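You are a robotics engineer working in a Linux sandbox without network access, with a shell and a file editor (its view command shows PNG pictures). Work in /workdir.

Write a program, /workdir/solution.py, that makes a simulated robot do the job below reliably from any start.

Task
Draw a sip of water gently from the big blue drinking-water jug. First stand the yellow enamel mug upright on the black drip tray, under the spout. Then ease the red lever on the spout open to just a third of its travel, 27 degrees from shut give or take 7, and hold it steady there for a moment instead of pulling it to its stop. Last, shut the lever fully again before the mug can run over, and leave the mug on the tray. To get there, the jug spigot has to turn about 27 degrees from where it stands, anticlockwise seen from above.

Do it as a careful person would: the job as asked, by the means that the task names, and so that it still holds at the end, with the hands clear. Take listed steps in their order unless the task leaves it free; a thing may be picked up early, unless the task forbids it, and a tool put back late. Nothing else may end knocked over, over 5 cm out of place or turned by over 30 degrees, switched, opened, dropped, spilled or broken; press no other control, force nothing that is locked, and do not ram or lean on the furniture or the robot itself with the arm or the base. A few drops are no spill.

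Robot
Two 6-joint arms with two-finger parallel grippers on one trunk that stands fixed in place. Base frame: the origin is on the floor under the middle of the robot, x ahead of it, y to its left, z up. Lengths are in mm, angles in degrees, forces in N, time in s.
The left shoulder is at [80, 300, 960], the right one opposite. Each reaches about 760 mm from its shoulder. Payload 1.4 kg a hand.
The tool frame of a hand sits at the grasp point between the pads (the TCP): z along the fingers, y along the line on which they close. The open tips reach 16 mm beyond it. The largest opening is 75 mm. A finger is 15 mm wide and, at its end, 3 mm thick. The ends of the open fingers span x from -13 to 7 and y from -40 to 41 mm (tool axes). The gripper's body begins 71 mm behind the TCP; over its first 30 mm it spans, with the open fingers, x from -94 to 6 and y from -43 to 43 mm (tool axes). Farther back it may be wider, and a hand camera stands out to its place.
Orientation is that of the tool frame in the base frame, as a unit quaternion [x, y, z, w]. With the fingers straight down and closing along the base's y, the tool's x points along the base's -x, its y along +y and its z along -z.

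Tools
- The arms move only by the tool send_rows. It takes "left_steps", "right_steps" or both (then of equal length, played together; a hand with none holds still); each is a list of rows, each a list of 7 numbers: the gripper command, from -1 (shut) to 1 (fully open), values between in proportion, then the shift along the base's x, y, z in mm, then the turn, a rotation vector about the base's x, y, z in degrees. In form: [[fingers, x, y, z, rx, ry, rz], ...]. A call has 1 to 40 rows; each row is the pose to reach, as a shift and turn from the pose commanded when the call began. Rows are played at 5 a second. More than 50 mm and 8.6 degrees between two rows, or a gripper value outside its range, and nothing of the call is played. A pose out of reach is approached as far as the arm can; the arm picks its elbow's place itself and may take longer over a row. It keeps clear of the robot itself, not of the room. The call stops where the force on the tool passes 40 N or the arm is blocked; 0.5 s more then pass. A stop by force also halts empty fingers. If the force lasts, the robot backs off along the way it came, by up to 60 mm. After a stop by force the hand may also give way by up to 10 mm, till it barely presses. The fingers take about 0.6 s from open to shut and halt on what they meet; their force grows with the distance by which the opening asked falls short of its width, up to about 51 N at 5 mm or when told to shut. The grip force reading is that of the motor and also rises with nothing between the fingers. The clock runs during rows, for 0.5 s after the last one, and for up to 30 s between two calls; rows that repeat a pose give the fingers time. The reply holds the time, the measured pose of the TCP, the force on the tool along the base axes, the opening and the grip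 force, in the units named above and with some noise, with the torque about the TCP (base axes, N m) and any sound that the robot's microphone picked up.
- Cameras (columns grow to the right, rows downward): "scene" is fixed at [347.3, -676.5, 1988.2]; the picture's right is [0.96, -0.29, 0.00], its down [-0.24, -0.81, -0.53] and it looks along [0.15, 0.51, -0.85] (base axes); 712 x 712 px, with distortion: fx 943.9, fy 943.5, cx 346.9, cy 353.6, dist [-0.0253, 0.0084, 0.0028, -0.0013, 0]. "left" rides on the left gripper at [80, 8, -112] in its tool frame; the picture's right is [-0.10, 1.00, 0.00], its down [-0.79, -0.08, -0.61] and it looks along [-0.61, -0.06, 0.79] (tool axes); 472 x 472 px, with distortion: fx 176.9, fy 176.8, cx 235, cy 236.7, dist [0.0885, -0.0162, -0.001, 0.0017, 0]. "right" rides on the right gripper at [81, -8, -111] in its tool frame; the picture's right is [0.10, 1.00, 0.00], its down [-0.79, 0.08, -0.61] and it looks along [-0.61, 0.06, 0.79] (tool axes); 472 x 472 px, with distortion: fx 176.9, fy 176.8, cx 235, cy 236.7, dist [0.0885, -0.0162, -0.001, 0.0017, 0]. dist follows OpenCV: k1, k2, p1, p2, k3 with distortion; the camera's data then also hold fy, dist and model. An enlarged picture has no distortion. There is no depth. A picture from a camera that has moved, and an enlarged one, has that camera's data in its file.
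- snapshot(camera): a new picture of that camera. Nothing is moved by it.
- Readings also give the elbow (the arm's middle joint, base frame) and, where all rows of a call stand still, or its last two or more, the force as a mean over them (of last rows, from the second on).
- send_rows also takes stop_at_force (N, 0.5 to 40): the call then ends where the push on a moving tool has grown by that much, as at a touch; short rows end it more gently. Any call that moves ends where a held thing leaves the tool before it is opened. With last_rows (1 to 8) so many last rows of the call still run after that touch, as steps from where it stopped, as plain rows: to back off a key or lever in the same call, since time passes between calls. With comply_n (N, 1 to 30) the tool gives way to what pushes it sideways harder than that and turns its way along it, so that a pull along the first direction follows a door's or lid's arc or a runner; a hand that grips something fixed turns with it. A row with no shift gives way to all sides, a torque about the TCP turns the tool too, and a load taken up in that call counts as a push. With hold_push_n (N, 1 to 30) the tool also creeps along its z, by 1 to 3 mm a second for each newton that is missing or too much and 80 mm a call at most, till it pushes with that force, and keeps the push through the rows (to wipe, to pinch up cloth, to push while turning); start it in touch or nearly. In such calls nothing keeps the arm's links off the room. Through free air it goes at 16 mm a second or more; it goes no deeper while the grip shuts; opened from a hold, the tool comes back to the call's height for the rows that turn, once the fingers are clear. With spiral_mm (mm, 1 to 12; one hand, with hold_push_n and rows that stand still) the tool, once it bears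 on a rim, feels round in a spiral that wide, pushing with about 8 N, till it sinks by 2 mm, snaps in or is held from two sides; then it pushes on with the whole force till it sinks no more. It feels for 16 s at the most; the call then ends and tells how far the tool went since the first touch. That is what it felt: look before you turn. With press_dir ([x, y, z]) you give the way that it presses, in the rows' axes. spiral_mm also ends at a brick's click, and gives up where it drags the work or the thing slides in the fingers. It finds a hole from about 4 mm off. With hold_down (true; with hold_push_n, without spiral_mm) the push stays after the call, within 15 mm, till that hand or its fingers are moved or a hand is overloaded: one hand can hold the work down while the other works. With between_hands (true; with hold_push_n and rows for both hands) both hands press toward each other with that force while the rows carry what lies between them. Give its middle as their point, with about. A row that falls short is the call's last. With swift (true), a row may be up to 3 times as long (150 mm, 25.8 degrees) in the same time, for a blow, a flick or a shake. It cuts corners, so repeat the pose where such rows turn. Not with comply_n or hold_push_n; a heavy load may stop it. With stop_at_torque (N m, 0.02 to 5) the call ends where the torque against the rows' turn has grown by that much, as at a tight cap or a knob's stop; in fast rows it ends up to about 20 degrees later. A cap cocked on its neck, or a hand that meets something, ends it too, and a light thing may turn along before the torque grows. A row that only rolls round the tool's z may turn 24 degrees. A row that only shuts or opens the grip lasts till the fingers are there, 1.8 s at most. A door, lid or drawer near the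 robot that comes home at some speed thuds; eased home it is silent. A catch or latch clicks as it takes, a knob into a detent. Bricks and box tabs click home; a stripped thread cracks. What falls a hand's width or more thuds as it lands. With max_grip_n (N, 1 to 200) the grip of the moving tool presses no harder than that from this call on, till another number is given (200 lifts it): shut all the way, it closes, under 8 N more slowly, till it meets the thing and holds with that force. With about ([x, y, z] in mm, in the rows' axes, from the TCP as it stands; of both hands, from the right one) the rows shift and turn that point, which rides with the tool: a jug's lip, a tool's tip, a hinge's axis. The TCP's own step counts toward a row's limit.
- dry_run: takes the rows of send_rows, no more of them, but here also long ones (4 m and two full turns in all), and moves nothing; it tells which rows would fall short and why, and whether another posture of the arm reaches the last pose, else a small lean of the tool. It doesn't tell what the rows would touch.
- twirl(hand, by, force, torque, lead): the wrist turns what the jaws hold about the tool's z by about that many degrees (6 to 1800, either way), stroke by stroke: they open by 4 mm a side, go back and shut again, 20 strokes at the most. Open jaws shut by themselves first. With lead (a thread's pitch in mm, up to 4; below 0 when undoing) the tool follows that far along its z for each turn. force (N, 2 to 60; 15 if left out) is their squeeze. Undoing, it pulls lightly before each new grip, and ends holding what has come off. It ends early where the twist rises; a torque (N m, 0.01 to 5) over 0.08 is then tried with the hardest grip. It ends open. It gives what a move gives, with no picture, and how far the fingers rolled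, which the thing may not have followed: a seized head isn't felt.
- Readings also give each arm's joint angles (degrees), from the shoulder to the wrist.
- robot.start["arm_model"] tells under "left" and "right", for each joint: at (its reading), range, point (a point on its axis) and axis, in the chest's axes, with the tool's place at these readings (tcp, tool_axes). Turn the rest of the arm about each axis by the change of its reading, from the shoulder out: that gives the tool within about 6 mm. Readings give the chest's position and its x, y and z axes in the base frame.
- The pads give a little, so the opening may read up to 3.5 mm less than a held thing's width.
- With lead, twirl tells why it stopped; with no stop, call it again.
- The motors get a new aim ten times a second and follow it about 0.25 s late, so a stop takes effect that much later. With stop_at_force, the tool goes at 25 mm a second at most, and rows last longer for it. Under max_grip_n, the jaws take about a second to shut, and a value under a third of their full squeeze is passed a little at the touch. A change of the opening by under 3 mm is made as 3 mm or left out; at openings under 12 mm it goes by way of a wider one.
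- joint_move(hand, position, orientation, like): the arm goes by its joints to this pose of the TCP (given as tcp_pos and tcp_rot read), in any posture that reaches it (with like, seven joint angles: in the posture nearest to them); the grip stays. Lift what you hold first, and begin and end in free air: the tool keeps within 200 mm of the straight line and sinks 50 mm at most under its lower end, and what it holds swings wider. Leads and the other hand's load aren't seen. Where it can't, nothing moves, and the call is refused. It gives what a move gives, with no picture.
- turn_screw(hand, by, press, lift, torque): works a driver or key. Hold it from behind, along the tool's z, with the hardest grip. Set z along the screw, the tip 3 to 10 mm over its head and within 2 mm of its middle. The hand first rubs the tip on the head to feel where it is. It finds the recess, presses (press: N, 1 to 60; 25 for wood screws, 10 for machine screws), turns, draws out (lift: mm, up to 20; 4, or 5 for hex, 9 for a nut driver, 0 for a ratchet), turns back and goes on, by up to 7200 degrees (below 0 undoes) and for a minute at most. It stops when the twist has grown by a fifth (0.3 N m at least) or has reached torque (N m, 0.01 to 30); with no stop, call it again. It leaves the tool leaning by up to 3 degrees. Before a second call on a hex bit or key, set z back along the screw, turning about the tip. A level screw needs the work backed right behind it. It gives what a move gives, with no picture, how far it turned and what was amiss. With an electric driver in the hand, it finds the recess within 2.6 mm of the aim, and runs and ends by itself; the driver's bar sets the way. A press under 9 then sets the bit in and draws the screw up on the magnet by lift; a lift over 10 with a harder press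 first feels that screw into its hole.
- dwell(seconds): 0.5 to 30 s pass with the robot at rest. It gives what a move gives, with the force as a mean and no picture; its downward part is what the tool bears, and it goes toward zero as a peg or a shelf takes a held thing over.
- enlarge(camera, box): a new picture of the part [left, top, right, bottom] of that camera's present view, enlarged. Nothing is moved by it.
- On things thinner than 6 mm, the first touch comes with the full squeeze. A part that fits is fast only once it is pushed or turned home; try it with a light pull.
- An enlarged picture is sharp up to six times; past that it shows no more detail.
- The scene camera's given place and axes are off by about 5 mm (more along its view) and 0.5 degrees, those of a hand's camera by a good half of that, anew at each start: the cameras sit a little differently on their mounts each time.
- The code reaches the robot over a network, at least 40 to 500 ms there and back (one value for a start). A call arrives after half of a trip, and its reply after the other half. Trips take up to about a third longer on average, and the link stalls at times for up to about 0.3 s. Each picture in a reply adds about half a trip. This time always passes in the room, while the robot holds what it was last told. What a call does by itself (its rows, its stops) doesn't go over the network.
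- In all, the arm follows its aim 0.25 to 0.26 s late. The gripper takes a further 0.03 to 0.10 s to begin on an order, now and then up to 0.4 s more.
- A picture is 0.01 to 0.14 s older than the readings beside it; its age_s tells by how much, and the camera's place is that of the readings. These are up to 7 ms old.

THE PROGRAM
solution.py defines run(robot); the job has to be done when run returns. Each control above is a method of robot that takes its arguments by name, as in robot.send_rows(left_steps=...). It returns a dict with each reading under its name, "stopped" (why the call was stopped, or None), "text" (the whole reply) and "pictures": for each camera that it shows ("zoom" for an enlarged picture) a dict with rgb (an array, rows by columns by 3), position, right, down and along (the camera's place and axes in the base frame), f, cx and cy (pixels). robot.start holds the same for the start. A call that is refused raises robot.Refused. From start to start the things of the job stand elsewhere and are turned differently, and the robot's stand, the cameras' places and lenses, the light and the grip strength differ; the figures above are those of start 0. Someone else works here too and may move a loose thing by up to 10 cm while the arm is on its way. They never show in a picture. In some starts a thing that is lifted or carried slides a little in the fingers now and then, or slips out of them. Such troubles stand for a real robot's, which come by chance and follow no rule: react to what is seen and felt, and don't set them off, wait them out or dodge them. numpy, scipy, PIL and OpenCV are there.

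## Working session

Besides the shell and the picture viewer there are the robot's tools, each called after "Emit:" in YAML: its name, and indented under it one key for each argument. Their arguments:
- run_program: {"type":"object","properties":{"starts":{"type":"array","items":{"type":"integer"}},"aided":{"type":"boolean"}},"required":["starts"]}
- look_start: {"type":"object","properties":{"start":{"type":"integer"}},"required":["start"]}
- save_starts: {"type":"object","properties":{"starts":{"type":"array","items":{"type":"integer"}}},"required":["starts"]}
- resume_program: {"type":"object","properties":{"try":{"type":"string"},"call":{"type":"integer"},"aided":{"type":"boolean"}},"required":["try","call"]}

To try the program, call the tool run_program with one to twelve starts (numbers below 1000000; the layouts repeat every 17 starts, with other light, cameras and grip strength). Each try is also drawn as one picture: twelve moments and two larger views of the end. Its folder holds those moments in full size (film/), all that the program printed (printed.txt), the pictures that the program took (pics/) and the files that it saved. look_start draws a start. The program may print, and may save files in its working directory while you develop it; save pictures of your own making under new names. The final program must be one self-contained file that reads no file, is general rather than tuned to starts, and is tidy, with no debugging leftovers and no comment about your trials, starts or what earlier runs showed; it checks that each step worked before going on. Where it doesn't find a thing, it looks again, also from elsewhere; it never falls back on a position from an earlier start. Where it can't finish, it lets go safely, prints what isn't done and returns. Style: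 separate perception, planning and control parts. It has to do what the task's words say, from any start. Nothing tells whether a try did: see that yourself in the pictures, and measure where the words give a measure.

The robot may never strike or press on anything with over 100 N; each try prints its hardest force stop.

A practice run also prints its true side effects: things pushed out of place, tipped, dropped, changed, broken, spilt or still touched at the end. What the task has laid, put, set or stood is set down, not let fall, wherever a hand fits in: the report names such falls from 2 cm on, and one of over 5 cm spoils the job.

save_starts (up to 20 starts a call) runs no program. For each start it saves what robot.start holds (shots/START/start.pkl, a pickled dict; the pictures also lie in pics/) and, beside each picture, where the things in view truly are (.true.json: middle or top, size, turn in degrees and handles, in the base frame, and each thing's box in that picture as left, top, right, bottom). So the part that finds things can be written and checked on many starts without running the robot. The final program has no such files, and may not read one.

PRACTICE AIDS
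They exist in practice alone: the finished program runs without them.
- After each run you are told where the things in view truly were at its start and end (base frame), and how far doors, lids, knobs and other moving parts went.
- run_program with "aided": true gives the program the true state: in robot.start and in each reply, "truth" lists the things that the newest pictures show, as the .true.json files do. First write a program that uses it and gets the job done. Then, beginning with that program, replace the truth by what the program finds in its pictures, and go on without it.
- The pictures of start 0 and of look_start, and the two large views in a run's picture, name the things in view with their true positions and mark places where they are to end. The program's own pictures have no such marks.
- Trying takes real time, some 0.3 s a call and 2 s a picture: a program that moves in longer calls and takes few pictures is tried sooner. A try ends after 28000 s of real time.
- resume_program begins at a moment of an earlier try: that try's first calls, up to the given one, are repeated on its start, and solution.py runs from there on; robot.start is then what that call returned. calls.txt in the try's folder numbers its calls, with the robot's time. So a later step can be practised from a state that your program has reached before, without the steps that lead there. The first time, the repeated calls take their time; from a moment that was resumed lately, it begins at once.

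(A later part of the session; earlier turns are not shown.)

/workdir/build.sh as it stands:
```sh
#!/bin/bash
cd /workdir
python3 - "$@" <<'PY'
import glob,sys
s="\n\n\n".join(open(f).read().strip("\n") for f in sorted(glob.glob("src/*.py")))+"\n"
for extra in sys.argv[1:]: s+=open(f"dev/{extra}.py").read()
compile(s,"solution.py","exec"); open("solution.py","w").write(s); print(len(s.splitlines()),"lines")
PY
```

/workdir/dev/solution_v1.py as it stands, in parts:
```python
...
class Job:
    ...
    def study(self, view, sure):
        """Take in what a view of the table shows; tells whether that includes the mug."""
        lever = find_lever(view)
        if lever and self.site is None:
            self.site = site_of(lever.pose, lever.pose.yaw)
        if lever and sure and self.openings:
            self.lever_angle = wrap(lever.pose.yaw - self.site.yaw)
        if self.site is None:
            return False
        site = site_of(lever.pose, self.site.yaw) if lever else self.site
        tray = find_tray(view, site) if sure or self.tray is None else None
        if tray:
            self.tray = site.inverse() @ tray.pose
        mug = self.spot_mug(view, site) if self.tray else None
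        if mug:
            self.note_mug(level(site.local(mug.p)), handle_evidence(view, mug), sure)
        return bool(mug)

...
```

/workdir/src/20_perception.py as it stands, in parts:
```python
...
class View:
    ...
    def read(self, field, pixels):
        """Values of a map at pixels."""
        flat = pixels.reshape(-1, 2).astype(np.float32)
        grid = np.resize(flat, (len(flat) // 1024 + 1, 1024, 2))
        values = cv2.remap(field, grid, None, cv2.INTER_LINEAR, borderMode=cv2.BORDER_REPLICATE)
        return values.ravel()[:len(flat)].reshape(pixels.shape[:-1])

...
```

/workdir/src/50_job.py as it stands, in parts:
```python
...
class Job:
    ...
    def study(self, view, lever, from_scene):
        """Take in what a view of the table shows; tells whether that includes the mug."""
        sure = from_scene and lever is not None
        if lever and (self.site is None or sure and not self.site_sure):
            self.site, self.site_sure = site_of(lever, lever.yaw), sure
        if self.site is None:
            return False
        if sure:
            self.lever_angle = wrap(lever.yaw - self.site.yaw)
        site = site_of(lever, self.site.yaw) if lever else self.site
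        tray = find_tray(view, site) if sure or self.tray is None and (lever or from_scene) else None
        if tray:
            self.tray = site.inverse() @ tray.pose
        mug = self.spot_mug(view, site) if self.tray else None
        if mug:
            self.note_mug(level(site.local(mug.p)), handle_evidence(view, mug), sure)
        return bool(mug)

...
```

Emit:
run_program:
  starts: [46,47,51,55]
  aided: true

```text
start 46: the program ran to its end; ended at 161 s after 110 calls; force stops 0; side effects: none; picture: runs/020_start46/film.png
truly, at the start (base frame, mm): enamel mug middle [439.0, 167.0, 840.0], turned 126.0 degrees; drip tray top [625.0, -10.0, 804.0], turned -90.0 degrees; jug spigot middle [612.0, -10.0, 1048.0], turned to 0.0 degrees (shut 0.0, open 80.0); burger bun middle [479.0, 355.0, 835.0]; bread board middle [530.0, 410.0, 807.0], turned -90.0 degrees; burger bun middle [480.0, 470.0, 835.0]; corn cob middle [600.0, 355.0, 838.0], turned -90.0 degrees; corn cob middle [600.0, 470.0, 838.0], turned -90.0 degrees; drip tray middle [625.0, -10.0, 806.0], turned -90.0 degrees; egg middle [800.0, 450.0, 821.0], turned -90.0 degrees
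truly, at the end (base frame, mm): enamel mug middle [619.0, 3.0, 844.0], turned 98.0 degrees; drip tray top [625.0, -10.0, 804.0], turned -90.0 degrees; jug spigot middle [612.0, -10.0, 1048.0], turned to -0.0 degrees (shut 0.0, open 80.0); burger bun middle [480.0, 470.0, 835.0]; burger bun middle [479.0, 355.0, 835.0]; bread board middle [530.0, 410.0, 807.0], turned -90.0 degrees; corn cob middle [600.0, 470.0, 838.0], turned -90.0 degrees; corn cob middle [600.0, 355.0, 838.0], turned -90.0 degrees; cream jug middle [530.0, 766.0, 870.0], turned -90.0 degrees
truly, parts that move: jug spigot turns from 0 (shut) to 80 (open) degrees: 0 at the start, 0 to 28 on the way, -0 at the end
Done: a sip is in the mug and the lever is shut.

start 47: the program ran to its end; ended at 158 s after 113 calls; force stops 0; side effects: none; picture: runs/020_start47/film.png
truly, at the start (base frame, mm): enamel mug middle [608.0, 151.0, 840.0], turned 1.0 degrees; drip tray top [675.0, -60.0, 804.0], turned -90.0 degrees; jug spigot middle [662.0, -60.0, 1048.0], turned to 0.0 degrees (shut 0.0, open 80.0); burger bun middle [529.0, 305.0, 835.0]; burger bun middle [530.0, 420.0, 835.0]; bread board middle [580.0, 360.0, 807.0], turned -90.0 degrees; corn cob middle [650.0, 305.0, 838.0], turned -90.0 degrees; corn cob middle [650.0, 420.0, 838.0], turned -90.0 degrees; drip tray middle [675.0, -60.0, 806.0], turned -90.0 degrees
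truly, at the end (base frame, mm): enamel mug middle [690.0, -58.0, 844.0], turned -6.0 degrees; drip tray top [675.0, -60.0, 804.0], turned -90.0 degrees; jug spigot middle [662.0, -60.0, 1048.0], turned to -0.0 degrees (shut 0.0, open 80.0); burger bun middle [530.0, 420.0, 835.0]; burger bun middle [529.0, 305.0, 835.0]; bread board middle [580.0, 360.0, 807.0], turned -90.0 degrees; corn cob middle [650.0, 420.0, 838.0], turned -90.0 degrees; cream jug middle [580.0, 716.0, 870.0], turned -90.0 degrees; corn cob middle [650.0, 305.0, 838.0], turned -90.0 degrees
truly, parts that move: jug spigot turns from 0 (shut) to 80 (open) degrees: 0 at the start, 0 to 27.3 on the way, -0 at the end
Done: a sip is in the mug and the lever is shut.

start 51: the program ran to its end; ended at 180 s after 113 calls; force stops 0; side effects: none; picture: runs/020_start51/film.png
truly, at the start (base frame, mm): enamel mug middle [586.0, 124.0, 840.0], turned -74.0 degrees; drip tray top [725.0, -60.0, 804.0], turned -90.0 degrees; jug spigot middle [712.0, -60.0, 1048.0], turned to 0.0 degrees (shut 0.0, open 80.0); burger bun middle [579.0, 305.0, 835.0]; burger bun middle [580.0, 420.0, 835.0]; bread board middle [630.0, 360.0, 807.0], turned -90.0 degrees; corn cob middle [700.0, 305.0, 838.0], turned -90.0 degrees; corn cob middle [700.0, 420.0, 838.0], turned -90.0 degrees; drip tray middle [725.0, -60.0, 806.0], turned -90.0 degrees
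truly, at the end (base frame, mm): enamel mug middle [737.0, -76.0, 844.0], turned -71.0 degrees; drip tray top [725.0, -60.0, 804.0], turned -90.0 degrees; jug spigot middle [712.0, -60.0, 1048.0], turned to -0.0 degrees (shut 0.0, open 80.0); burger bun middle [580.0, 420.0, 835.0]; burger bun middle [579.0, 305.0, 835.0]; bread board middle [630.0, 360.0, 807.0], turned -90.0 degrees; corn cob middle [700.0, 420.0, 838.0], turned -90.0 degrees; cream jug middle [630.0, 716.0, 870.0], turned -90.0 degrees; corn cob middle [700.0, 305.0, 838.0], turned -90.0 degrees
truly, parts that move: jug spigot turns from 0 (shut) to 80 (open) degrees: 0 at the start, 0 to 27.5 on the way, -0 at the end; water jug flip cap turns from 0 (shut) to 120 (open) degrees: -0 at the start, -0 to -0 on the way, -0 at the end
Done: a sip is in the mug and the lever is shut.

start 55: the program ran to its end; ended at 391 s after 214 calls; force stops 0; side effects: none; picture: runs/020_start55/film.png
truly, at the start (base frame, mm): enamel mug middle [267.0, 80.0, 840.0], turned 156.0 degrees; drip tray top [475.0, -10.0, 804.0], turned -90.0 degrees; jug spigot middle [462.0, -10.0, 1048.0], turned to 0.0 degrees (shut 0.0, open 80.0); corn cob middle [450.0, 355.0, 838.0], turned -90.0 degrees; burger bun middle [329.0, 355.0, 835.0]; bread board middle [380.0, 410.0, 807.0], turned -90.0 degrees; corn cob middle [450.0, 470.0, 838.0], turned -90.0 degrees; burger bun middle [330.0, 470.0, 835.0]; egg middle [670.0, 370.0, 821.0], turned -90.0 degrees; egg middle [650.0, 450.0, 821.0], turned -90.0 degrees; drip tray middle [475.0, -10.0, 806.0], turned -90.0 degrees; enamel bowl middle [800.0, 370.0, 828.0], turned 121.0 degrees
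truly, at the end (base frame, mm): enamel mug middle [267.0, 80.0, 840.0], turned 156.0 degrees; drip tray top [475.0, -10.0, 804.0], turned -90.0 degrees; jug spigot middle [462.0, -10.0, 1048.0], turned to 0.0 degrees (shut 0.0, open 80.0); burger bun middle [330.0, 470.0, 835.0]; corn cob middle [450.0, 470.0, 838.0], turned -90.0 degrees; burger bun middle [329.0, 355.0, 835.0]; bread board middle [380.0, 410.0, 807.0], turned -90.0 degrees; corn cob middle [450.0, 355.0, 838.0], turned -90.0 degrees; cream jug middle [380.0, 766.0, 870.0], turned -90.0 degrees; egg middle [650.0, 450.0, 821.0], turned -90.0 degrees; egg middle [670.0, 370.0, 821.0], turned -90.0 degrees; churn crank middle [670.0, 720.0, 1010.0], turned to 0.0 degrees (shut 0.0, open 360.0); churn lid middle [666.0, 770.0, 974.0], turned to -0.0 degrees (shut 0.0, open 100.0)
truly, parts that move: jug spigot turns from 0 (shut) to 80 (open) degrees: 0 at the start, 0 to 0 on the way, 0 at the end; churn crank turns from 0 (shut) to 360 (open) degrees: 0 at the start, 0 to 0 on the way, 0 at the end; churn lid turns from 0 (shut) to 100 (open) degrees: -0 at the start, -0 to -0 on the way, -0 at the end; water jug flip cap turns from 0 (shut) to 120 (open) degrees: -0 at the start, -0 to -0 on the way, -0 at the end
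Setback: the lever, the tray or the mug is not to be seen
Setback: the lever, the tray or the mug is not to be seen
Setback: the lever, the tray or the mug is not to be seen
Setback: the lever, the tray or the mug is not to be seen
Setback: the lever, the tray or the mug is not to be seen
Setback: the lever, the tray or the mug is not to be seen
Setback: the lever, the tray or the mug is not to be seen
Setback: the lever, the tray or the mug is not to be seen
Setback: the lever, the tray or the mug is not to be seen
Setback: the lever, the tray or the mug is not to be seen
Setback: the lever, the tray or the mug is not to be seen
Setback: the lever, the tray or the mug is not to be seen
Not done: the mug does not stand under the spout; the lever has not been held at a third of its travel.
```

```bash
cd /workdir; python3 - <<'E'
def sub(f,a,b):
    s=open(f).read(); assert s.count(a)==1,(f,a,s.count(a)); open(f,'w').write(s.replace(a,b))
sub('src/50_job.py',"if sure or self.tray is None and (lever or from_scene) else None","if sure or self.tray is None else None")
E
cat > dev/t_relay.py <<'E'

# ---- dev test: the first transfer must use the steep grip (and so a relay spot) ----
_old_choose = Job.choose_transfer
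_TILTS = RIM_TILTS
def _choose(self):
    global RIM_TILTS
    RIM_TILTS = _TILTS if self.placings or self.setbacks > 2 else (35.0,)
    return _old_choose(self)
Job.choose_transfer = _choose
E
./build.sh logwrap t_blind t_relay
```

```text
1321 lines
```

Emit:
run_program:
  starts: [55,48,49,51,43]
  aided: true

```text
start 55: the program ran to its end; ended at 164 s after 121 calls; force stops 0; side effects: none; picture: runs/021_start55/film.png
truly, at the start (base frame, mm): enamel mug middle [267.0, 80.0, 840.0], turned 156.0 degrees; drip tray top [475.0, -10.0, 804.0], turned -90.0 degrees; jug spigot middle [462.0, -10.0, 1048.0], turned to 0.0 degrees (shut 0.0, open 80.0); corn cob middle [450.0, 355.0, 838.0], turned -90.0 degrees; burger bun middle [329.0, 355.0, 835.0]; bread board middle [380.0, 410.0, 807.0], turned -90.0 degrees; corn cob middle [450.0, 470.0, 838.0], turned -90.0 degrees; burger bun middle [330.0, 470.0, 835.0]; egg middle [670.0, 370.0, 821.0], turned -90.0 degrees; egg middle [650.0, 450.0, 821.0], turned -90.0 degrees; drip tray middle [475.0, -10.0, 806.0], turned -90.0 degrees; enamel bowl middle [800.0, 370.0, 828.0], turned 121.0 degrees
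truly, at the end (base frame, mm): enamel mug middle [471.0, 7.0, 844.0], turned 107.0 degrees; drip tray top [475.0, -10.0, 804.0], turned -90.0 degrees; jug spigot middle [462.0, -10.0, 1048.0], turned to -0.0 degrees (shut 0.0, open 80.0); burger bun middle [330.0, 470.0, 835.0]; corn cob middle [450.0, 470.0, 838.0], turned -90.0 degrees; burger bun middle [329.0, 355.0, 835.0]; bread board middle [380.0, 410.0, 807.0], turned -90.0 degrees; corn cob middle [450.0, 355.0, 838.0], turned -90.0 degrees; cream jug middle [380.0, 766.0, 870.0], turned -90.0 degrees; egg middle [650.0, 450.0, 821.0], turned -90.0 degrees; egg middle [670.0, 370.0, 821.0], turned -90.0 degrees; churn crank middle [670.0, 720.0, 1010.0], turned to 0.0 degrees (shut 0.0, open 360.0); churn lid middle [666.0, 770.0, 974.0], turned to -0.0 degrees (shut 0.0, open 100.0)
truly, parts that move: jug spigot turns from 0 (shut) to 80 (open) degrees: 0 at the start, 0 to 28.2 on the way, -0 at the end; churn crank turns from 0 (shut) to 360 (open) degrees: 0 at the start, 0 to 0 on the way, 0 at the end; churn lid turns from 0 (shut) to 100 (open) degrees: -0 at the start, -0 to -0 on the way, -0 at the end; water jug flip cap turns from 0 (shut) to 120 (open) degrees: -0 at the start, -0 to -0 on the way, -0 at the end
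Done: a sip is in the mug and the lever is shut.

start 48: the program ran to its end; ended at 178 s after 122 calls; force stops 0; side effects: none; picture: runs/021_start48/film.png
truly, at the start (base frame, mm): enamel mug middle [501.0, 169.0, 840.0], turned -167.0 degrees; drip tray top [725.0, -10.0, 804.0], turned -90.0 degrees; jug spigot middle [712.0, -10.0, 1048.0], turned to 0.0 degrees (shut 0.0, open 80.0); burger bun middle [579.0, 355.0, 835.0]; burger bun middle [580.0, 470.0, 835.0]; bread board middle [630.0, 410.0, 807.0], turned -90.0 degrees; corn cob middle [700.0, 355.0, 838.0], turned -90.0 degrees; corn cob middle [700.0, 470.0, 838.0], turned -90.0 degrees; drip tray middle [725.0, -10.0, 806.0], turned -90.0 degrees
truly, at the end (base frame, mm): enamel mug middle [708.0, -19.0, 844.0], turned -155.0 degrees; drip tray top [725.0, -10.0, 804.0], turned -90.0 degrees; jug spigot middle [712.0, -10.0, 1048.0], turned to -0.0 degrees (shut 0.0, open 80.0); burger bun middle [580.0, 470.0, 835.0]; burger bun middle [579.0, 355.0, 835.0]; bread board middle [630.0, 410.0, 807.0], turned -90.0 degrees; corn cob middle [700.0, 470.0, 838.0], turned -90.0 degrees; corn cob middle [700.0, 355.0, 838.0], turned -90.0 degrees
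truly, parts that move: jug spigot turns from 0 (shut) to 80 (open) degrees: 0 at the start, 0 to 27.2 on the way, -0 at the end; water jug flip cap turns from 0 (shut) to 120 (open) degrees: -0 at the start, -0 to -0 on the way, -0 at the end
Done: a sip is in the mug and the lever is shut.

start 49: the program ran to its end; ended at 225 s after 142 calls; force stops 0; side effects: none; picture: runs/021_start49/film.png
truly, at the start (base frame, mm): enamel mug middle [477.0, 173.0, 840.0], turned 80.0 degrees; drip tray top [575.0, -10.0, 804.0], turned -90.0 degrees; jug spigot middle [562.0, -10.0, 1048.0], turned to 0.0 degrees (shut 0.0, open 80.0); burger bun middle [429.0, 355.0, 835.0]; bread board middle [480.0, 410.0, 807.0], turned -90.0 degrees; corn cob middle [550.0, 355.0, 838.0], turned -90.0 degrees; burger bun middle [430.0, 470.0, 835.0]; corn cob middle [550.0, 470.0, 838.0], turned -90.0 degrees; drip tray middle [575.0, -10.0, 806.0], turned -90.0 degrees; egg middle [770.0, 370.0, 821.0], turned -90.0 degrees; egg middle [750.0, 450.0, 821.0], turned -90.0 degrees
truly, at the end (base frame, mm): enamel mug middle [584.0, 4.0, 844.0], turned 52.0 degrees; drip tray top [575.0, -10.0, 804.0], turned -90.0 degrees; jug spigot middle [562.0, -10.0, 1048.0], turned to -0.0 degrees (shut 0.0, open 80.0); burger bun middle [430.0, 470.0, 835.0]; burger bun middle [429.0, 355.0, 835.0]; bread board middle [480.0, 410.0, 807.0], turned -90.0 degrees; corn cob middle [550.0, 470.0, 838.0], turned -90.0 degrees; corn cob middle [550.0, 355.0, 838.0], turned -90.0 degrees; cream jug middle [480.0, 766.0, 870.0], turned -90.0 degrees
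truly, parts that move: jug spigot turns from 0 (shut) to 80 (open) degrees: 0 at the start, 0 to 28.3 on the way, -0 at the end
Setback: the hand's camera does not show the mug
Done: a sip is in the mug and the lever is shut.

start 51: the program ran to its end; ended at 208 s after 135 calls; force stops 0; side effects: none; picture: runs/021_start51/film.png
truly, at the start (base frame, mm): enamel mug middle [586.0, 124.0, 840.0], turned -74.0 degrees; drip tray top [725.0, -60.0, 804.0], turned -90.0 degrees; jug spigot middle [712.0, -60.0, 1048.0], turned to 0.0 degrees (shut 0.0, open 80.0); burger bun middle [579.0, 305.0, 835.0]; burger bun middle [580.0, 420.0, 835.0]; bread board middle [630.0, 360.0, 807.0], turned -90.0 degrees; corn cob middle [700.0, 305.0, 838.0], turned -90.0 degrees; corn cob middle [700.0, 420.0, 838.0], turned -90.0 degrees; drip tray middle [725.0, -60.0, 806.0], turned -90.0 degrees
truly, at the end (base frame, mm): enamel mug middle [734.0, -76.0, 844.0], turned -59.0 degrees; drip tray top [725.0, -60.0, 804.0], turned -90.0 degrees; jug spigot middle [712.0, -60.0, 1048.0], turned to -0.0 degrees (shut 0.0, open 80.0); burger bun middle [580.0, 420.0, 835.0]; burger bun middle [579.0, 305.0, 835.0]; bread board middle [630.0, 360.0, 807.0], turned -90.0 degrees; corn cob middle [700.0, 420.0, 838.0], turned -90.0 degrees; cream jug middle [630.0, 716.0, 870.0], turned -90.0 degrees; corn cob middle [700.0, 305.0, 838.0], turned -90.0 degrees
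truly, parts that move: jug spigot turns from 0 (shut) to 80 (open) degrees: 0 at the start, 0 to 27.5 on the way, -0 at the end
Done: a sip is in the mug and the lever is shut.

start 43: the program ran to its end; ended at 187 s after 129 calls; force stops 0; side effects: none; picture: runs/021_start43/film.png
truly, at the start (base frame, mm): enamel mug middle [331.0, 135.0, 840.0], turned -5.0 degrees; drip tray top [475.0, -10.0, 804.0], turned -90.0 degrees; jug spigot middle [462.0, -10.0, 1048.0], turned to 0.0 degrees (shut 0.0, open 80.0); corn cob middle [450.0, 355.0, 838.0], turned -90.0 degrees; burger bun middle [329.0, 355.0, 835.0]; bread board middle [380.0, 410.0, 807.0], turned -90.0 degrees; corn cob middle [450.0, 470.0, 838.0], turned -90.0 degrees; burger bun middle [330.0, 470.0, 835.0]; drip tray middle [475.0, -10.0, 806.0], turned -90.0 degrees
truly, at the end (base frame, mm): enamel mug middle [494.0, -17.0, 844.0], turned -5.0 degrees; drip tray top [475.0, -10.0, 804.0], turned -90.0 degrees; jug spigot middle [462.0, -10.0, 1048.0], turned to -0.0 degrees (shut 0.0, open 80.0); burger bun middle [330.0, 470.0, 835.0]; corn cob middle [450.0, 470.0, 838.0], turned -90.0 degrees; burger bun middle [329.0, 355.0, 835.0]; bread board middle [380.0, 410.0, 807.0], turned -90.0 degrees; corn cob middle [450.0, 355.0, 838.0], turned -90.0 degrees; cream jug middle [380.0, 766.0, 870.0], turned -90.0 degrees
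truly, parts that move: jug spigot turns from 0 (shut) to 80 (open) degrees: 0 at the start, 0 to 27.6 on the way, -0 at the end; water jug flip cap turns from 0 (shut) to 120 (open) degrees: -0 at the start, -0 to -0 on the way, -0 at the end; churn crank turns from 0 (shut) to 360 (open) degrees: 0 at the start, 0 to 0 on the way, 0 at the end; churn lid turns from 0 (shut) to 100 (open) degrees: -0 at the start, -0 to -0 on the way, -0 at the end
Done: a sip is in the mug and the lever is shut.
```

```bash
cd /workdir; python3 dev/sum.py 021 | grep -E '^==|holds|moved|!!|TRAY|cost' | sed 's/(cost=([0-9.]*), //' | cut -c1-230
```

```text
== runs/021_start43 Done: a sip is in the mug and the lever is shut.
    right side=1, tilt=35.0, pick_azimuth=(65.0), place_azimuth=(60.0)) [-160.   60.    0.]
  mug moved  24 inspect_mug>face_mug>travel [311.6, 136.7, 840.0] -> ([240.6, 101.0, 840.0], -6, 0, 800.0)
    right side=1, tilt=35.0, pick_azimuth=(40.0), place_azimuth=(50.0)) [-160.   60.    0.]
   holds (w,lean,true) [(4.7, 0, 0), (4.6, 2, 2), (4.6, 2, 2), (4.6, 2, 1), (4.6, 2, 2), (4.6, 2, 2), (4.6, 1, 1)] z [8, 21, 27, 24, 30, 31, 21, 22, 12]
    right side=1, tilt=68.0, pick_azimuth=(80.0), place_azimuth=(50.0)) [-0. -0.  0.]
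  mug moved  75 _run_code>move_mug>grip [308.9, 40.3, 840.0] -> ([314.1, 45.3, 844.0], 14, 4, 798.0)
  mug moved 104 move_mug>leave_mug>grip [486.5, -13.0, 846.0] -> ([474.6, -15.3, 844.0], -5, 0, 804.0)
   holds (w,lean,true) [(4.8, 2, 4), (4.8, 3, 3), (1.8, 15, 17), (1.8, 15, 15), (1.8, 16, 15), (1.7, 15, 14), (1.7, 15, 15), (1.7, 12, 15)] z [14, 19, 5, 2, 14, 25, 38, 35, 31, 37, 24, 27, 21]
== runs/021_start48 Done: a sip is in the mug and the lever is shut.
    left side=1, tilt=35.0, pick_azimuth=(-15.0), place_azimuth=(-20.0)) [-160.   60.    0.]
    left side=1, tilt=35.0, pick_azimuth=(-15.0), place_azimuth=(-20.0)) [-160.   60.    0.]
  mug moved  31 _run_code>move_mug>grip [520.0, 173.4, 840.0] -> ([524.5, 173.0, 840.0], -162, 1, 799.0)
   holds (w,lean,true) [(4.1, 0, 1), (4.1, 1, 1), (4.1, 1, 1), (4.1, 1, 1), (4.1, 1, 1), (4.1, 1, 1), (4.1, 1, 1)] z [4, 21, 32, 27, 22, 29, 28, 18, 8]
    left side=1, tilt=68.0, pick_azimuth=(-20.0), place_azimuth=(-20.0)) [-0.  0.  0.]
  mug moved  72 _run_code>move_mug>grip [571.0, 50.4, 840.0] -> ([575.4, 46.3, 841.0], -161, 3, 799.0)
   holds (w,lean,true) [(4.9, 2, 3), (4.9, 3, 3), (4.8, 3, 3), (4.8, 3, 3), (4.8, 3, 2), (4.8, 3, 3), (4.8, 3, 3)] z [3, 18, 22, 33, 23, 28, 27, 21, 13]
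== runs/021_start49 Setback: the hand's camera does not show the mug / Done: a sip is in the mug and the lever is shut.
    left side=-1, tilt=35.0, pick_azimuth=(-30.0), place_azimuth=(-35.0)) [-160.   60.    0.]
    left side=-1, tilt=35.0, pick_azimuth=(-30.0), place_azimuth=(-35.0)) [-160.   60.    0.]
  mug moved  34 move_mug>meet_mug>move [473.6, 153.8, 840.0] -> ([408.0, 166.5, 840.0], 87, 0, 800.0)
   holds (w,lean,true) [] z []
    left side=-1, tilt=35.0, pick_azimuth=(-30.0), place_azimuth=(-35.0)) [-160.   60.    0.]
    left side=-1, tilt=35.0, pick_azimuth=(-30.0), place_azimuth=(-35.0)) [-160.   60.    0.]
  mug moved  54 _run_code>move_mug>grip [408.0, 166.5, 840.0] -> ([412.9, 164.7, 840.0], 81, 1, 800.0)
   holds (w,lean,true) [(4.0, 1, 1), (3.4, 2, 2), (3.2, 2, 2), (3.2, 2, 2), (3.2, 1, 1), (3.2, 3, 2)] z [10, 18, 23, 33, 27, 17, 8]
    left side=-1, tilt=68.0, pick_azimuth=(-30.0), place_azimuth=(-35.0)) [0. 0. 0.]
  mug moved  92 _run_code>move_mug>grip [409.7, 50.6, 840.0] -> ([416.5, 45.5, 841.0], 64, 2, 799.0)
   holds (w,lean,true) [(4.6, 1, 2), (4.6, 2, 2), (4.6, 3, 3), (4.6, 3, 2), (4.6, 3, 2), (4.6, 3, 2), (4.6, 3, 2)] z [13, 16, 19, 26, 24, 29, 26, 20, 11]
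== runs/021_start51 Done: a sip is in the mug and the lever is shut.
    left side=-1, tilt=35.0, pick_azimuth=(-65.0), place_azimuth=(-50.0)) [-160.   60.    0.]
    left side=1, tilt=35.0, pick_azimuth=(-50.0), place_azimuth=(-40.0)) [-160.   60.    0.]
  mug moved  36 _run_code>move_mug>grip [580.6, 142.7, 840.0] -> ([585.5, 136.5, 841.0], -64, 1, 799.0)
   holds (w,lean,true) [(4.2, 1, 1), (4.2, 1, 2), (4.2, 2, 2), (4.2, 2, 3), (4.2, 2, 4), (4.2, 1, 3), (4.2, 1, 3)] z [10, 23, 22, 26, 24, 25, 17, 8]
    right side=1, tilt=68.0, pick_azimuth=(30.0), place_azimuth=(25.0)) [0. 0. 0.]
   holds (w,lean,true) [(5.5, 1, 1), (5.5, 1, 1), (5.5, 2, 1), (5.5, 2, 1), (5.5, 1, 1), (5.5, 1, 1), (5.5, 2, 1)] z [1, 9, 18, 38, 24, 26, 27, 19, 11]
== runs/021_start55 Done: a sip is in the mug and the lever is shut.
    right side=-1, tilt=35.0, pick_azimuth=(70.0), place_azimuth=(55.0)) [-160.    0.    0.]
    right side=-1, tilt=35.0, pick_azimuth=(50.0), place_azimuth=(45.0)) [-160.    0.    0.]
  mug moved  29 _run_code>move_mug>grip [284.8, 72.1, 840.0] -> ([288.2, 75.8, 840.0], 152, 1, 799.0)
   holds (w,lean,true) [(3.6, 1, 1), (3.6, 2, 2), (3.6, 2, 2), (3.6, 2, 2), (3.6, 2, 2), (3.6, 2, 2), (3.4, 3, 3)] z [6, 19, 26, 24, 29, 31, 18, 20, 10]
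    right side=-1, tilt=68.0, pick_azimuth=(70.0), place_azimuth=(40.0)) [-0.  0.  0.]
    right side=-1, tilt=68.0, pick_azimuth=(70.0), place_azimuth=(40.0)) [-0.  0.  0.]
  mug moved  72 _run_code>move_mug>grip [314.0, -8.2, 840.0] -> ([318.0, -8.2, 841.0], 145, 1, 800.0)
  mug moved  95 move_mug>leave_mug>grip [473.0, -14.2, 848.0] -> ([477.3, -10.4, 844.0], 109, 0, 804.0)
   holds (w,lean,true) [(5.3, 1, 1), (4.7, 5, 5), (4.7, 6, 6), (4.7, 5, 5), (4.7, 5, 5), (4.7, 6, 6), (4.7, 6, 6)] z [11, 17, 25, 28, 25, 29, 26, 21, 19, 16]
```

```bash
cd /workdir; ./build.sh; awk 'length>120{print FNR": "length}' solution.py; grep -n -E "open\(|truth|pickle|_log|dev " solution.py; cp solution.py dev/solution_v2.py
```

```text
1254 lines
```

Emit:
run_program:
  starts: [200,201,202,203,204,205,206,207,208,209,210,211]

```text
start 200: the program ran to its end; ended at 104 s after 78 calls; force stops 0; side effects: none; picture: runs/022_start200/film.png
truly, at the start (base frame, mm): enamel mug middle [608.0, 151.0, 840.0], turned 1.0 degrees; drip tray top [675.0, -60.0, 804.0], turned -90.0 degrees; jug spigot middle [662.0, -60.0, 1048.0], turned to 0.0 degrees (shut 0.0, open 80.0); burger bun middle [529.0, 305.0, 835.0]; burger bun middle [530.0, 420.0, 835.0]; bread board middle [580.0, 360.0, 807.0], turned -90.0 degrees; corn cob middle [650.0, 305.0, 838.0], turned -90.0 degrees; corn cob middle [650.0, 420.0, 838.0], turned -90.0 degrees; drip tray middle [675.0, -60.0, 806.0], turned -90.0 degrees
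truly, at the end (base frame, mm): enamel mug middle [693.0, -67.0, 844.0], turned -18.0 degrees; drip tray top [675.0, -60.0, 804.0], turned -90.0 degrees; jug spigot middle [662.0, -60.0, 1048.0], turned to -0.0 degrees (shut 0.0, open 80.0); burger bun middle [530.0, 420.0, 835.0]; burger bun middle [529.0, 305.0, 835.0]; bread board middle [580.0, 360.0, 807.0], turned -90.0 degrees; corn cob middle [650.0, 420.0, 838.0], turned -90.0 degrees; cream jug middle [580.0, 716.0, 870.0], turned -90.0 degrees; corn cob middle [650.0, 305.0, 838.0], turned -90.0 degrees
truly, parts that move: jug spigot turns from 0 (shut) to 80 (open) degrees: 0 at the start, 0 to 26.5 on the way, -0 at the end
Done: a sip is in the mug and the lever is shut.

start 201: the program ran to its end; ended at 115 s after 82 calls; force stops 0; side effects: none; picture: runs/022_start201/film.png
truly, at the start (base frame, mm): enamel mug middle [501.0, 169.0, 840.0], turned -167.0 degrees; drip tray top [725.0, -10.0, 804.0], turned -90.0 degrees; jug spigot middle [712.0, -10.0, 1048.0], turned to 0.0 degrees (shut 0.0, open 80.0); burger bun middle [579.0, 355.0, 835.0]; burger bun middle [580.0, 470.0, 835.0]; bread board middle [630.0, 410.0, 807.0], turned -90.0 degrees; corn cob middle [700.0, 355.0, 838.0], turned -90.0 degrees; corn cob middle [700.0, 470.0, 838.0], turned -90.0 degrees; drip tray middle [725.0, -10.0, 806.0], turned -90.0 degrees
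truly, at the end (base frame, mm): enamel mug middle [710.0, -12.0, 844.0], turned 168.0 degrees; drip tray top [725.0, -10.0, 804.0], turned -90.0 degrees; jug spigot middle [712.0, -10.0, 1048.0], turned to -0.0 degrees (shut 0.0, open 80.0); burger bun middle [580.0, 470.0, 835.0]; burger bun middle [579.0, 355.0, 835.0]; bread board middle [630.0, 410.0, 807.0], turned -90.0 degrees; corn cob middle [700.0, 470.0, 838.0], turned -90.0 degrees; corn cob middle [700.0, 355.0, 838.0], turned -90.0 degrees; cream jug middle [630.0, 766.0, 870.0], turned -90.0 degrees
truly, parts that move: jug spigot turns from 0 (shut) to 80 (open) degrees: 0 at the start, 0 to 27.5 on the way, -0 at the end
Done: a sip is in the mug and the lever is shut.

start 202: the program ran to its end; ended at 129 s after 84 calls; force stops 0; side effects: none; picture: runs/022_start202/film.png
truly, at the start (base frame, mm): enamel mug middle [477.0, 173.0, 840.0], turned 80.0 degrees; drip tray top [575.0, -10.0, 804.0], turned -90.0 degrees; jug spigot middle [562.0, -10.0, 1048.0], turned to 0.0 degrees (shut 0.0, open 80.0); burger bun middle [429.0, 355.0, 835.0]; bread board middle [480.0, 410.0, 807.0], turned -90.0 degrees; corn cob middle [550.0, 355.0, 838.0], turned -90.0 degrees; burger bun middle [430.0, 470.0, 835.0]; corn cob middle [550.0, 470.0, 838.0], turned -90.0 degrees; drip tray middle [575.0, -10.0, 806.0], turned -90.0 degrees; egg middle [770.0, 370.0, 821.0], turned -90.0 degrees; egg middle [750.0, 450.0, 821.0], turned -90.0 degrees
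truly, at the end (base frame, mm): enamel mug middle [581.0, 5.0, 844.0], turned 67.0 degrees; jug spigot middle [562.0, -10.0, 1048.0], turned to -0.0 degrees (shut 0.0, open 80.0); burger bun middle [430.0, 470.0, 835.0]; burger bun middle [429.0, 355.0, 835.0]; bread board middle [480.0, 410.0, 807.0], turned -90.0 degrees; corn cob middle [550.0, 470.0, 838.0], turned -90.0 degrees; corn cob middle [550.0, 355.0, 838.0], turned -90.0 degrees; cream jug middle [480.0, 766.0, 870.0], turned -90.0 degrees
truly, parts that move: jug spigot turns from 0 (shut) to 80 (open) degrees: 0 at the start, 0 to 28.1 on the way, -0 at the end; water jug flip cap turns from 0 (shut) to 120 (open) degrees: -0 at the start, -0 to -0 on the way, -0 at the end
Done: a sip is in the mug and the lever is shut.

start 203: the program ran to its end; ended at 133 s after 86 calls; force stops 0; side effects: none; picture: runs/022_start203/film.png
truly, at the start (base frame, mm): enamel mug middle [488.0, 198.0, 840.0], turned 89.0 degrees; drip tray top [725.0, -10.0, 804.0], turned -90.0 degrees; jug spigot middle [712.0, -10.0, 1048.0], turned to 0.0 degrees (shut 0.0, open 80.0); burger bun middle [579.0, 355.0, 835.0]; burger bun middle [580.0, 470.0, 835.0]; bread board middle [630.0, 410.0, 807.0], turned -90.0 degrees; corn cob middle [700.0, 355.0, 838.0], turned -90.0 degrees; corn cob middle [700.0, 470.0, 838.0], turned -90.0 degrees; drip tray middle [725.0, -10.0, 806.0], turned -90.0 degrees
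truly, at the end (base frame, mm): enamel mug middle [737.0, 3.0, 844.0], turned 52.0 degrees; drip tray top [725.0, -10.0, 804.0], turned -90.0 degrees; jug spigot middle [712.0, -10.0, 1048.0], turned to -0.0 degrees (shut 0.0, open 80.0); burger bun middle [580.0, 470.0, 835.0]; burger bun middle [579.0, 355.0, 835.0]; bread board middle [630.0, 410.0, 807.0], turned -90.0 degrees; corn cob middle [700.0, 470.0, 838.0], turned -90.0 degrees; corn cob middle [700.0, 355.0, 838.0], turned -90.0 degrees; cream jug middle [630.0, 766.0, 870.0], turned -90.0 degrees
truly, parts that move: jug spigot turns from 0 (shut) to 80 (open) degrees: 0 at the start, 0 to 28.3 on the way, -0 at the end
Setback: the mug is not where it was expected
Done: a sip is in the mug and the lever is shut.

start 204: the program ran to its end; ended at 123 s after 90 calls; force stops 0; side effects: none; picture: runs/022_start204/film.png
truly, at the start (base frame, mm): enamel mug middle [586.0, 124.0, 840.0], turned -74.0 degrees; drip tray top [725.0, -60.0, 804.0], turned -90.0 degrees; jug spigot middle [712.0, -60.0, 1048.0], turned to 0.0 degrees (shut 0.0, open 80.0); burger bun middle [579.0, 305.0, 835.0]; burger bun middle [580.0, 420.0, 835.0]; bread board middle [630.0, 360.0, 807.0], turned -90.0 degrees; corn cob middle [700.0, 305.0, 838.0], turned -90.0 degrees; corn cob middle [700.0, 420.0, 838.0], turned -90.0 degrees; drip tray middle [725.0, -60.0, 806.0], turned -90.0 degrees
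truly, at the end (base frame, mm): enamel mug middle [734.0, -79.0, 844.0], turned -75.0 degrees; drip tray top [725.0, -60.0, 804.0], turned -90.0 degrees; jug spigot middle [712.0, -60.0, 1048.0], turned to -0.0 degrees (shut 0.0, open 80.0); burger bun middle [580.0, 420.0, 835.0]; burger bun middle [579.0, 305.0, 835.0]; bread board middle [630.0, 360.0, 807.0], turned -90.0 degrees; corn cob middle [700.0, 420.0, 838.0], turned -90.0 degrees; cream jug middle [630.0, 716.0, 870.0], turned -90.0 degrees; corn cob middle [700.0, 305.0, 838.0], turned -90.0 degrees
truly, parts that move: jug spigot turns from 0 (shut) to 80 (open) degrees: 0 at the start, 0 to 27.1 on the way, -0 at the end
Done: a sip is in the mug and the lever is shut.

start 205: the program ran to its end; ended at 177 s after 108 calls; force stops 0; side effects: none; picture: runs/022_start205/film.png
truly, at the start (base frame, mm): enamel mug middle [507.0, 108.0, 840.0], turned -121.0 degrees; drip tray top [675.0, -10.0, 804.0], turned -90.0 degrees; jug spigot middle [662.0, -10.0, 1048.0], turned to 0.0 degrees (shut 0.0, open 80.0); burger bun middle [529.0, 355.0, 835.0]; burger bun middle [530.0, 470.0, 835.0]; bread board middle [580.0, 410.0, 807.0], turned -90.0 degrees; corn cob middle [650.0, 355.0, 838.0], turned -90.0 degrees; corn cob middle [650.0, 470.0, 838.0], turned -90.0 degrees; drip tray middle [675.0, -10.0, 806.0], turned -90.0 degrees
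truly, at the end (base frame, mm): enamel mug middle [673.0, -30.0, 844.0], turned -94.0 degrees; drip tray top [675.0, -10.0, 804.0], turned -90.0 degrees; jug spigot middle [662.0, -10.0, 1048.0], turned to -0.0 degrees (shut 0.0, open 80.0); burger bun middle [530.0, 470.0, 835.0]; burger bun middle [529.0, 355.0, 835.0]; bread board middle [580.0, 410.0, 807.0], turned -90.0 degrees; corn cob middle [650.0, 470.0, 838.0], turned -90.0 degrees; corn cob middle [650.0, 355.0, 838.0], turned -90.0 degrees
truly, parts that move: jug spigot turns from 0 (shut) to 80 (open) degrees: 0 at the start, 0 to 28.2 on the way, -0 at the end
Setback: the left hand was stopped: stopped in row 5 (left hand): the held thing left the tool; the commanded pose is now the measured one
Setback: the hand's camera does not show the mug
Done: a sip is in the mug and the lever is shut.

start 206: the program ran to its end; ended at 125 s after 72 calls; force stops 0; side effects: none; picture: runs/022_start206/film.png
truly, at the start (base frame, mm): enamel mug middle [496.0, 131.0, 840.0], turned 128.0 degrees; drip tray top [675.0, 40.0, 804.0], turned -90.0 degrees; jug spigot middle [662.0, 40.0, 1048.0], turned to 0.0 degrees (shut 0.0, open 80.0); burger bun middle [529.0, 405.0, 835.0]; bread board middle [580.0, 460.0, 807.0], turned -90.0 degrees; burger bun middle [530.0, 520.0, 835.0]; corn cob middle [650.0, 405.0, 838.0], turned -90.0 degrees; corn cob middle [650.0, 520.0, 838.0], turned -90.0 degrees; drip tray middle [675.0, 40.0, 806.0], turned -90.0 degrees
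truly, at the end (base frame, mm): enamel mug middle [662.0, 52.0, 844.0], turned 126.0 degrees; drip tray top [675.0, 40.0, 804.0], turned -90.0 degrees; jug spigot middle [662.0, 40.0, 1048.0], turned to -0.0 degrees (shut 0.0, open 80.0); burger bun middle [530.0, 520.0, 835.0]; burger bun middle [529.0, 405.0, 835.0]; bread board middle [580.0, 460.0, 807.0], turned -90.0 degrees; corn cob middle [650.0, 520.0, 838.0], turned -90.0 degrees; corn cob middle [650.0, 405.0, 838.0], turned -90.0 degrees
truly, parts that move: jug spigot turns from 0 (shut) to 80 (open) degrees: 0 at the start, 0 to 28.5 on the way, -0 at the end
Done: a sip is in the mug and the lever is shut.

start 207: the program ran to its end; ended at 112 s after 78 calls; force stops 0; side effects: none; picture: runs/022_start207/film.png
truly, at the start (base frame, mm): enamel mug middle [615.0, 235.0, 840.0], turned 106.0 degrees; drip tray top [675.0, 40.0, 804.0], turned -90.0 degrees; jug spigot middle [662.0, 40.0, 1048.0], turned to 0.0 degrees (shut 0.0, open 80.0); burger bun middle [529.0, 405.0, 835.0]; bread board middle [580.0, 460.0, 807.0], turned -90.0 degrees; burger bun middle [530.0, 520.0, 835.0]; corn cob middle [650.0, 520.0, 838.0], turned -90.0 degrees; drip tray middle [675.0, 40.0, 806.0], turned -90.0 degrees
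truly, at the end (base frame, mm): enamel mug middle [670.0, 58.0, 844.0], turned 91.0 degrees; drip tray top [675.0, 40.0, 804.0], turned -90.0 degrees; jug spigot middle [662.0, 40.0, 1048.0], turned to -0.0 degrees (shut 0.0, open 80.0); burger bun middle [529.0, 405.0, 835.0]; bread board middle [580.0, 460.0, 807.0], turned -90.0 degrees
truly, parts that move: jug spigot turns from 0 (shut) to 80 (open) degrees: 0 at the start, 0 to 28.1 on the way, -0 at the end
Done: a sip is in the mug and the lever is shut.

start 208: the program ran to its end; ended at 95 s after 69 calls; force stops 0; side effects: none; picture: runs/022_start208/film.png
truly, at the start (base frame, mm): enamel mug middle [267.0, 80.0, 840.0], turned 156.0 degrees; drip tray top [475.0, -10.0, 804.0], turned -90.0 degrees; jug spigot middle [462.0, -10.0, 1048.0], turned to 0.0 degrees (shut 0.0, open 80.0); corn cob middle [450.0, 355.0, 838.0], turned -90.0 degrees; burger bun middle [329.0, 355.0, 835.0]; bread board middle [380.0, 410.0, 807.0], turned -90.0 degrees; corn cob middle [450.0, 470.0, 838.0], turned -90.0 degrees; burger bun middle [330.0, 470.0, 835.0]; egg middle [670.0, 370.0, 821.0], turned -90.0 degrees; drip tray middle [475.0, -10.0, 806.0], turned -90.0 degrees; enamel bowl middle [800.0, 370.0, 828.0], turned 121.0 degrees
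truly, at the end (base frame, mm): drip tray top [475.0, -10.0, 804.0], turned -90.0 degrees; jug spigot middle [462.0, -10.0, 1048.0], turned to 0.0 degrees (shut 0.0, open 80.0); burger bun middle [330.0, 470.0, 835.0]; corn cob middle [450.0, 470.0, 838.0], turned -90.0 degrees; burger bun middle [329.0, 355.0, 835.0]; bread board middle [380.0, 410.0, 807.0], turned -90.0 degrees; corn cob middle [450.0, 355.0, 838.0], turned -90.0 degrees; egg middle [670.0, 370.0, 821.0], turned -90.0 degrees
truly, parts that move: jug spigot turns from 0 (shut) to 80 (open) degrees: 0 at the start, 0 to 0 on the way, 0 at the end; water jug flip cap turns from 0 (shut) to 120 (open) degrees: -0 at the start, -0 to -0 on the way, -0 at the end; churn crank turns from 0 (shut) to 360 (open) degrees: 0 at the start, 0 to 0 on the way, 0 at the end; churn lid turns from 0 (shut) to 100 (open) degrees: -0 at the start, -0 to -0 on the way, -0 at the end
Setback: a pose is out of reach
Setback: a pose is out of reach
Setback: a pose is out of reach
Setback: a pose is out of reach
Setback: a pose is out of reach
Setback: a pose is out of reach
Not done: the mug does not stand under the spout; the lever has not been held at a third of its travel; the lever is not shut.

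start 209: the program ran to its end; ended at 117 s after 79 calls; force stops 0; side effects: none; picture: runs/022_start209/film.png
truly, at the start (base frame, mm): enamel mug middle [580.0, 107.0, 840.0], turned -105.0 degrees; drip tray top [625.0, -60.0, 804.0], turned -90.0 degrees; jug spigot middle [612.0, -60.0, 1048.0], turned to 0.0 degrees (shut 0.0, open 80.0); burger bun middle [479.0, 305.0, 835.0]; burger bun middle [480.0, 420.0, 835.0]; bread board middle [530.0, 360.0, 807.0], turned -90.0 degrees; corn cob middle [600.0, 305.0, 838.0], turned -90.0 degrees; corn cob middle [600.0, 420.0, 838.0], turned -90.0 degrees; drip tray middle [625.0, -60.0, 806.0], turned -90.0 degrees; egg middle [800.0, 400.0, 821.0], turned -90.0 degrees; egg middle [820.0, 320.0, 821.0], turned -90.0 degrees; cream jug middle [530.0, 716.0, 870.0], turned -90.0 degrees
truly, at the end (base frame, mm): enamel mug middle [621.0, -74.0, 844.0], turned -108.0 degrees; drip tray top [625.0, -60.0, 804.0], turned -90.0 degrees; jug spigot middle [612.0, -60.0, 1048.0], turned to -0.0 degrees (shut 0.0, open 80.0); burger bun middle [480.0, 420.0, 835.0]; burger bun middle [479.0, 305.0, 835.0]; bread board middle [530.0, 360.0, 807.0], turned -90.0 degrees; corn cob middle [600.0, 420.0, 838.0], turned -90.0 degrees; cream jug middle [530.0, 716.0, 870.0], turned -90.0 degrees; corn cob middle [600.0, 305.0, 838.0], turned -90.0 degrees
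truly, parts that move: jug spigot turns from 0 (shut) to 80 (open) degrees: 0 at the start, 0 to 28 on the way, -0 at the end
Done: a sip is in the mug and the lever is shut.

start 210: the program ran to its end; ended at 123 s after 74 calls; force stops 0; side effects: none; picture: runs/022_start210/film.png
truly, at the start (base frame, mm): enamel mug middle [486.0, 73.0, 840.0], turned 151.0 degrees; drip tray top [675.0, -10.0, 804.0], turned -90.0 degrees; jug spigot middle [662.0, -10.0, 1048.0], turned to 0.0 degrees (shut 0.0, open 80.0); burger bun middle [529.0, 355.0, 835.0]; burger bun middle [530.0, 470.0, 835.0]; bread board middle [580.0, 410.0, 807.0], turned -90.0 degrees; corn cob middle [650.0, 355.0, 838.0], turned -90.0 degrees; corn cob middle [650.0, 470.0, 838.0], turned -90.0 degrees; drip tray middle [675.0, -10.0, 806.0], turned -90.0 degrees
truly, at the end (base frame, mm): enamel mug middle [661.0, -3.0, 844.0], turned 149.0 degrees; drip tray top [675.0, -10.0, 804.0], turned -90.0 degrees; jug spigot middle [662.0, -10.0, 1048.0], turned to -0.0 degrees (shut 0.0, open 80.0); burger bun middle [530.0, 470.0, 835.0]; burger bun middle [529.0, 355.0, 835.0]; bread board middle [580.0, 410.0, 807.0], turned -90.0 degrees; corn cob middle [650.0, 470.0, 838.0], turned -90.0 degrees; corn cob middle [650.0, 355.0, 838.0], turned -90.0 degrees; cream jug middle [580.0, 766.0, 870.0], turned -90.0 degrees
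truly, parts that move: jug spigot turns from 0 (shut) to 80 (open) degrees: 0 at the start, 0 to 28 on the way, -0 at the end
Done: a sip is in the mug and the lever is shut.

start 211: the program ran to its end; ended at 131 s after 82 calls; force stops 0; side effects: none; picture: runs/022_start211/film.png
truly, at the start (base frame, mm): enamel mug middle [411.0, 63.0, 840.0], turned 158.0 degrees; drip tray top [625.0, -10.0, 804.0], turned -90.0 degrees; jug spigot middle [612.0, -10.0, 1048.0], turned to 0.0 degrees (shut 0.0, open 80.0); burger bun middle [479.0, 355.0, 835.0]; bread board middle [530.0, 410.0, 807.0], turned -90.0 degrees; burger bun middle [480.0, 470.0, 835.0]; corn cob middle [600.0, 355.0, 838.0], turned -90.0 degrees; corn cob middle [600.0, 470.0, 838.0], turned -90.0 degrees; drip tray middle [625.0, -10.0, 806.0], turned -90.0 degrees; egg middle [820.0, 370.0, 821.0], turned -90.0 degrees; egg middle [800.0, 450.0, 821.0], turned -90.0 degrees
truly, at the end (base frame, mm): enamel mug middle [606.0, -2.0, 844.0], turned 147.0 degrees; drip tray top [625.0, -10.0, 804.0], turned -90.0 degrees; jug spigot middle [612.0, -10.0, 1048.0], turned to -0.0 degrees (shut 0.0, open 80.0); burger bun middle [480.0, 470.0, 835.0]; burger bun middle [479.0, 355.0, 835.0]; bread board middle [530.0, 410.0, 807.0], turned -90.0 degrees; corn cob middle [600.0, 470.0, 838.0], turned -90.0 degrees; corn cob middle [600.0, 355.0, 838.0], turned -90.0 degrees; cream jug middle [530.0, 766.0, 870.0], turned -90.0 degrees
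truly, parts that move: jug spigot turns from 0 (shut) to 80 (open) degrees: 0 at the start, 0 to 27.5 on the way, -0 at the end
Setback: the hand's camera does not show the mug
Done: a sip is in the mug and the lever is shut.
```

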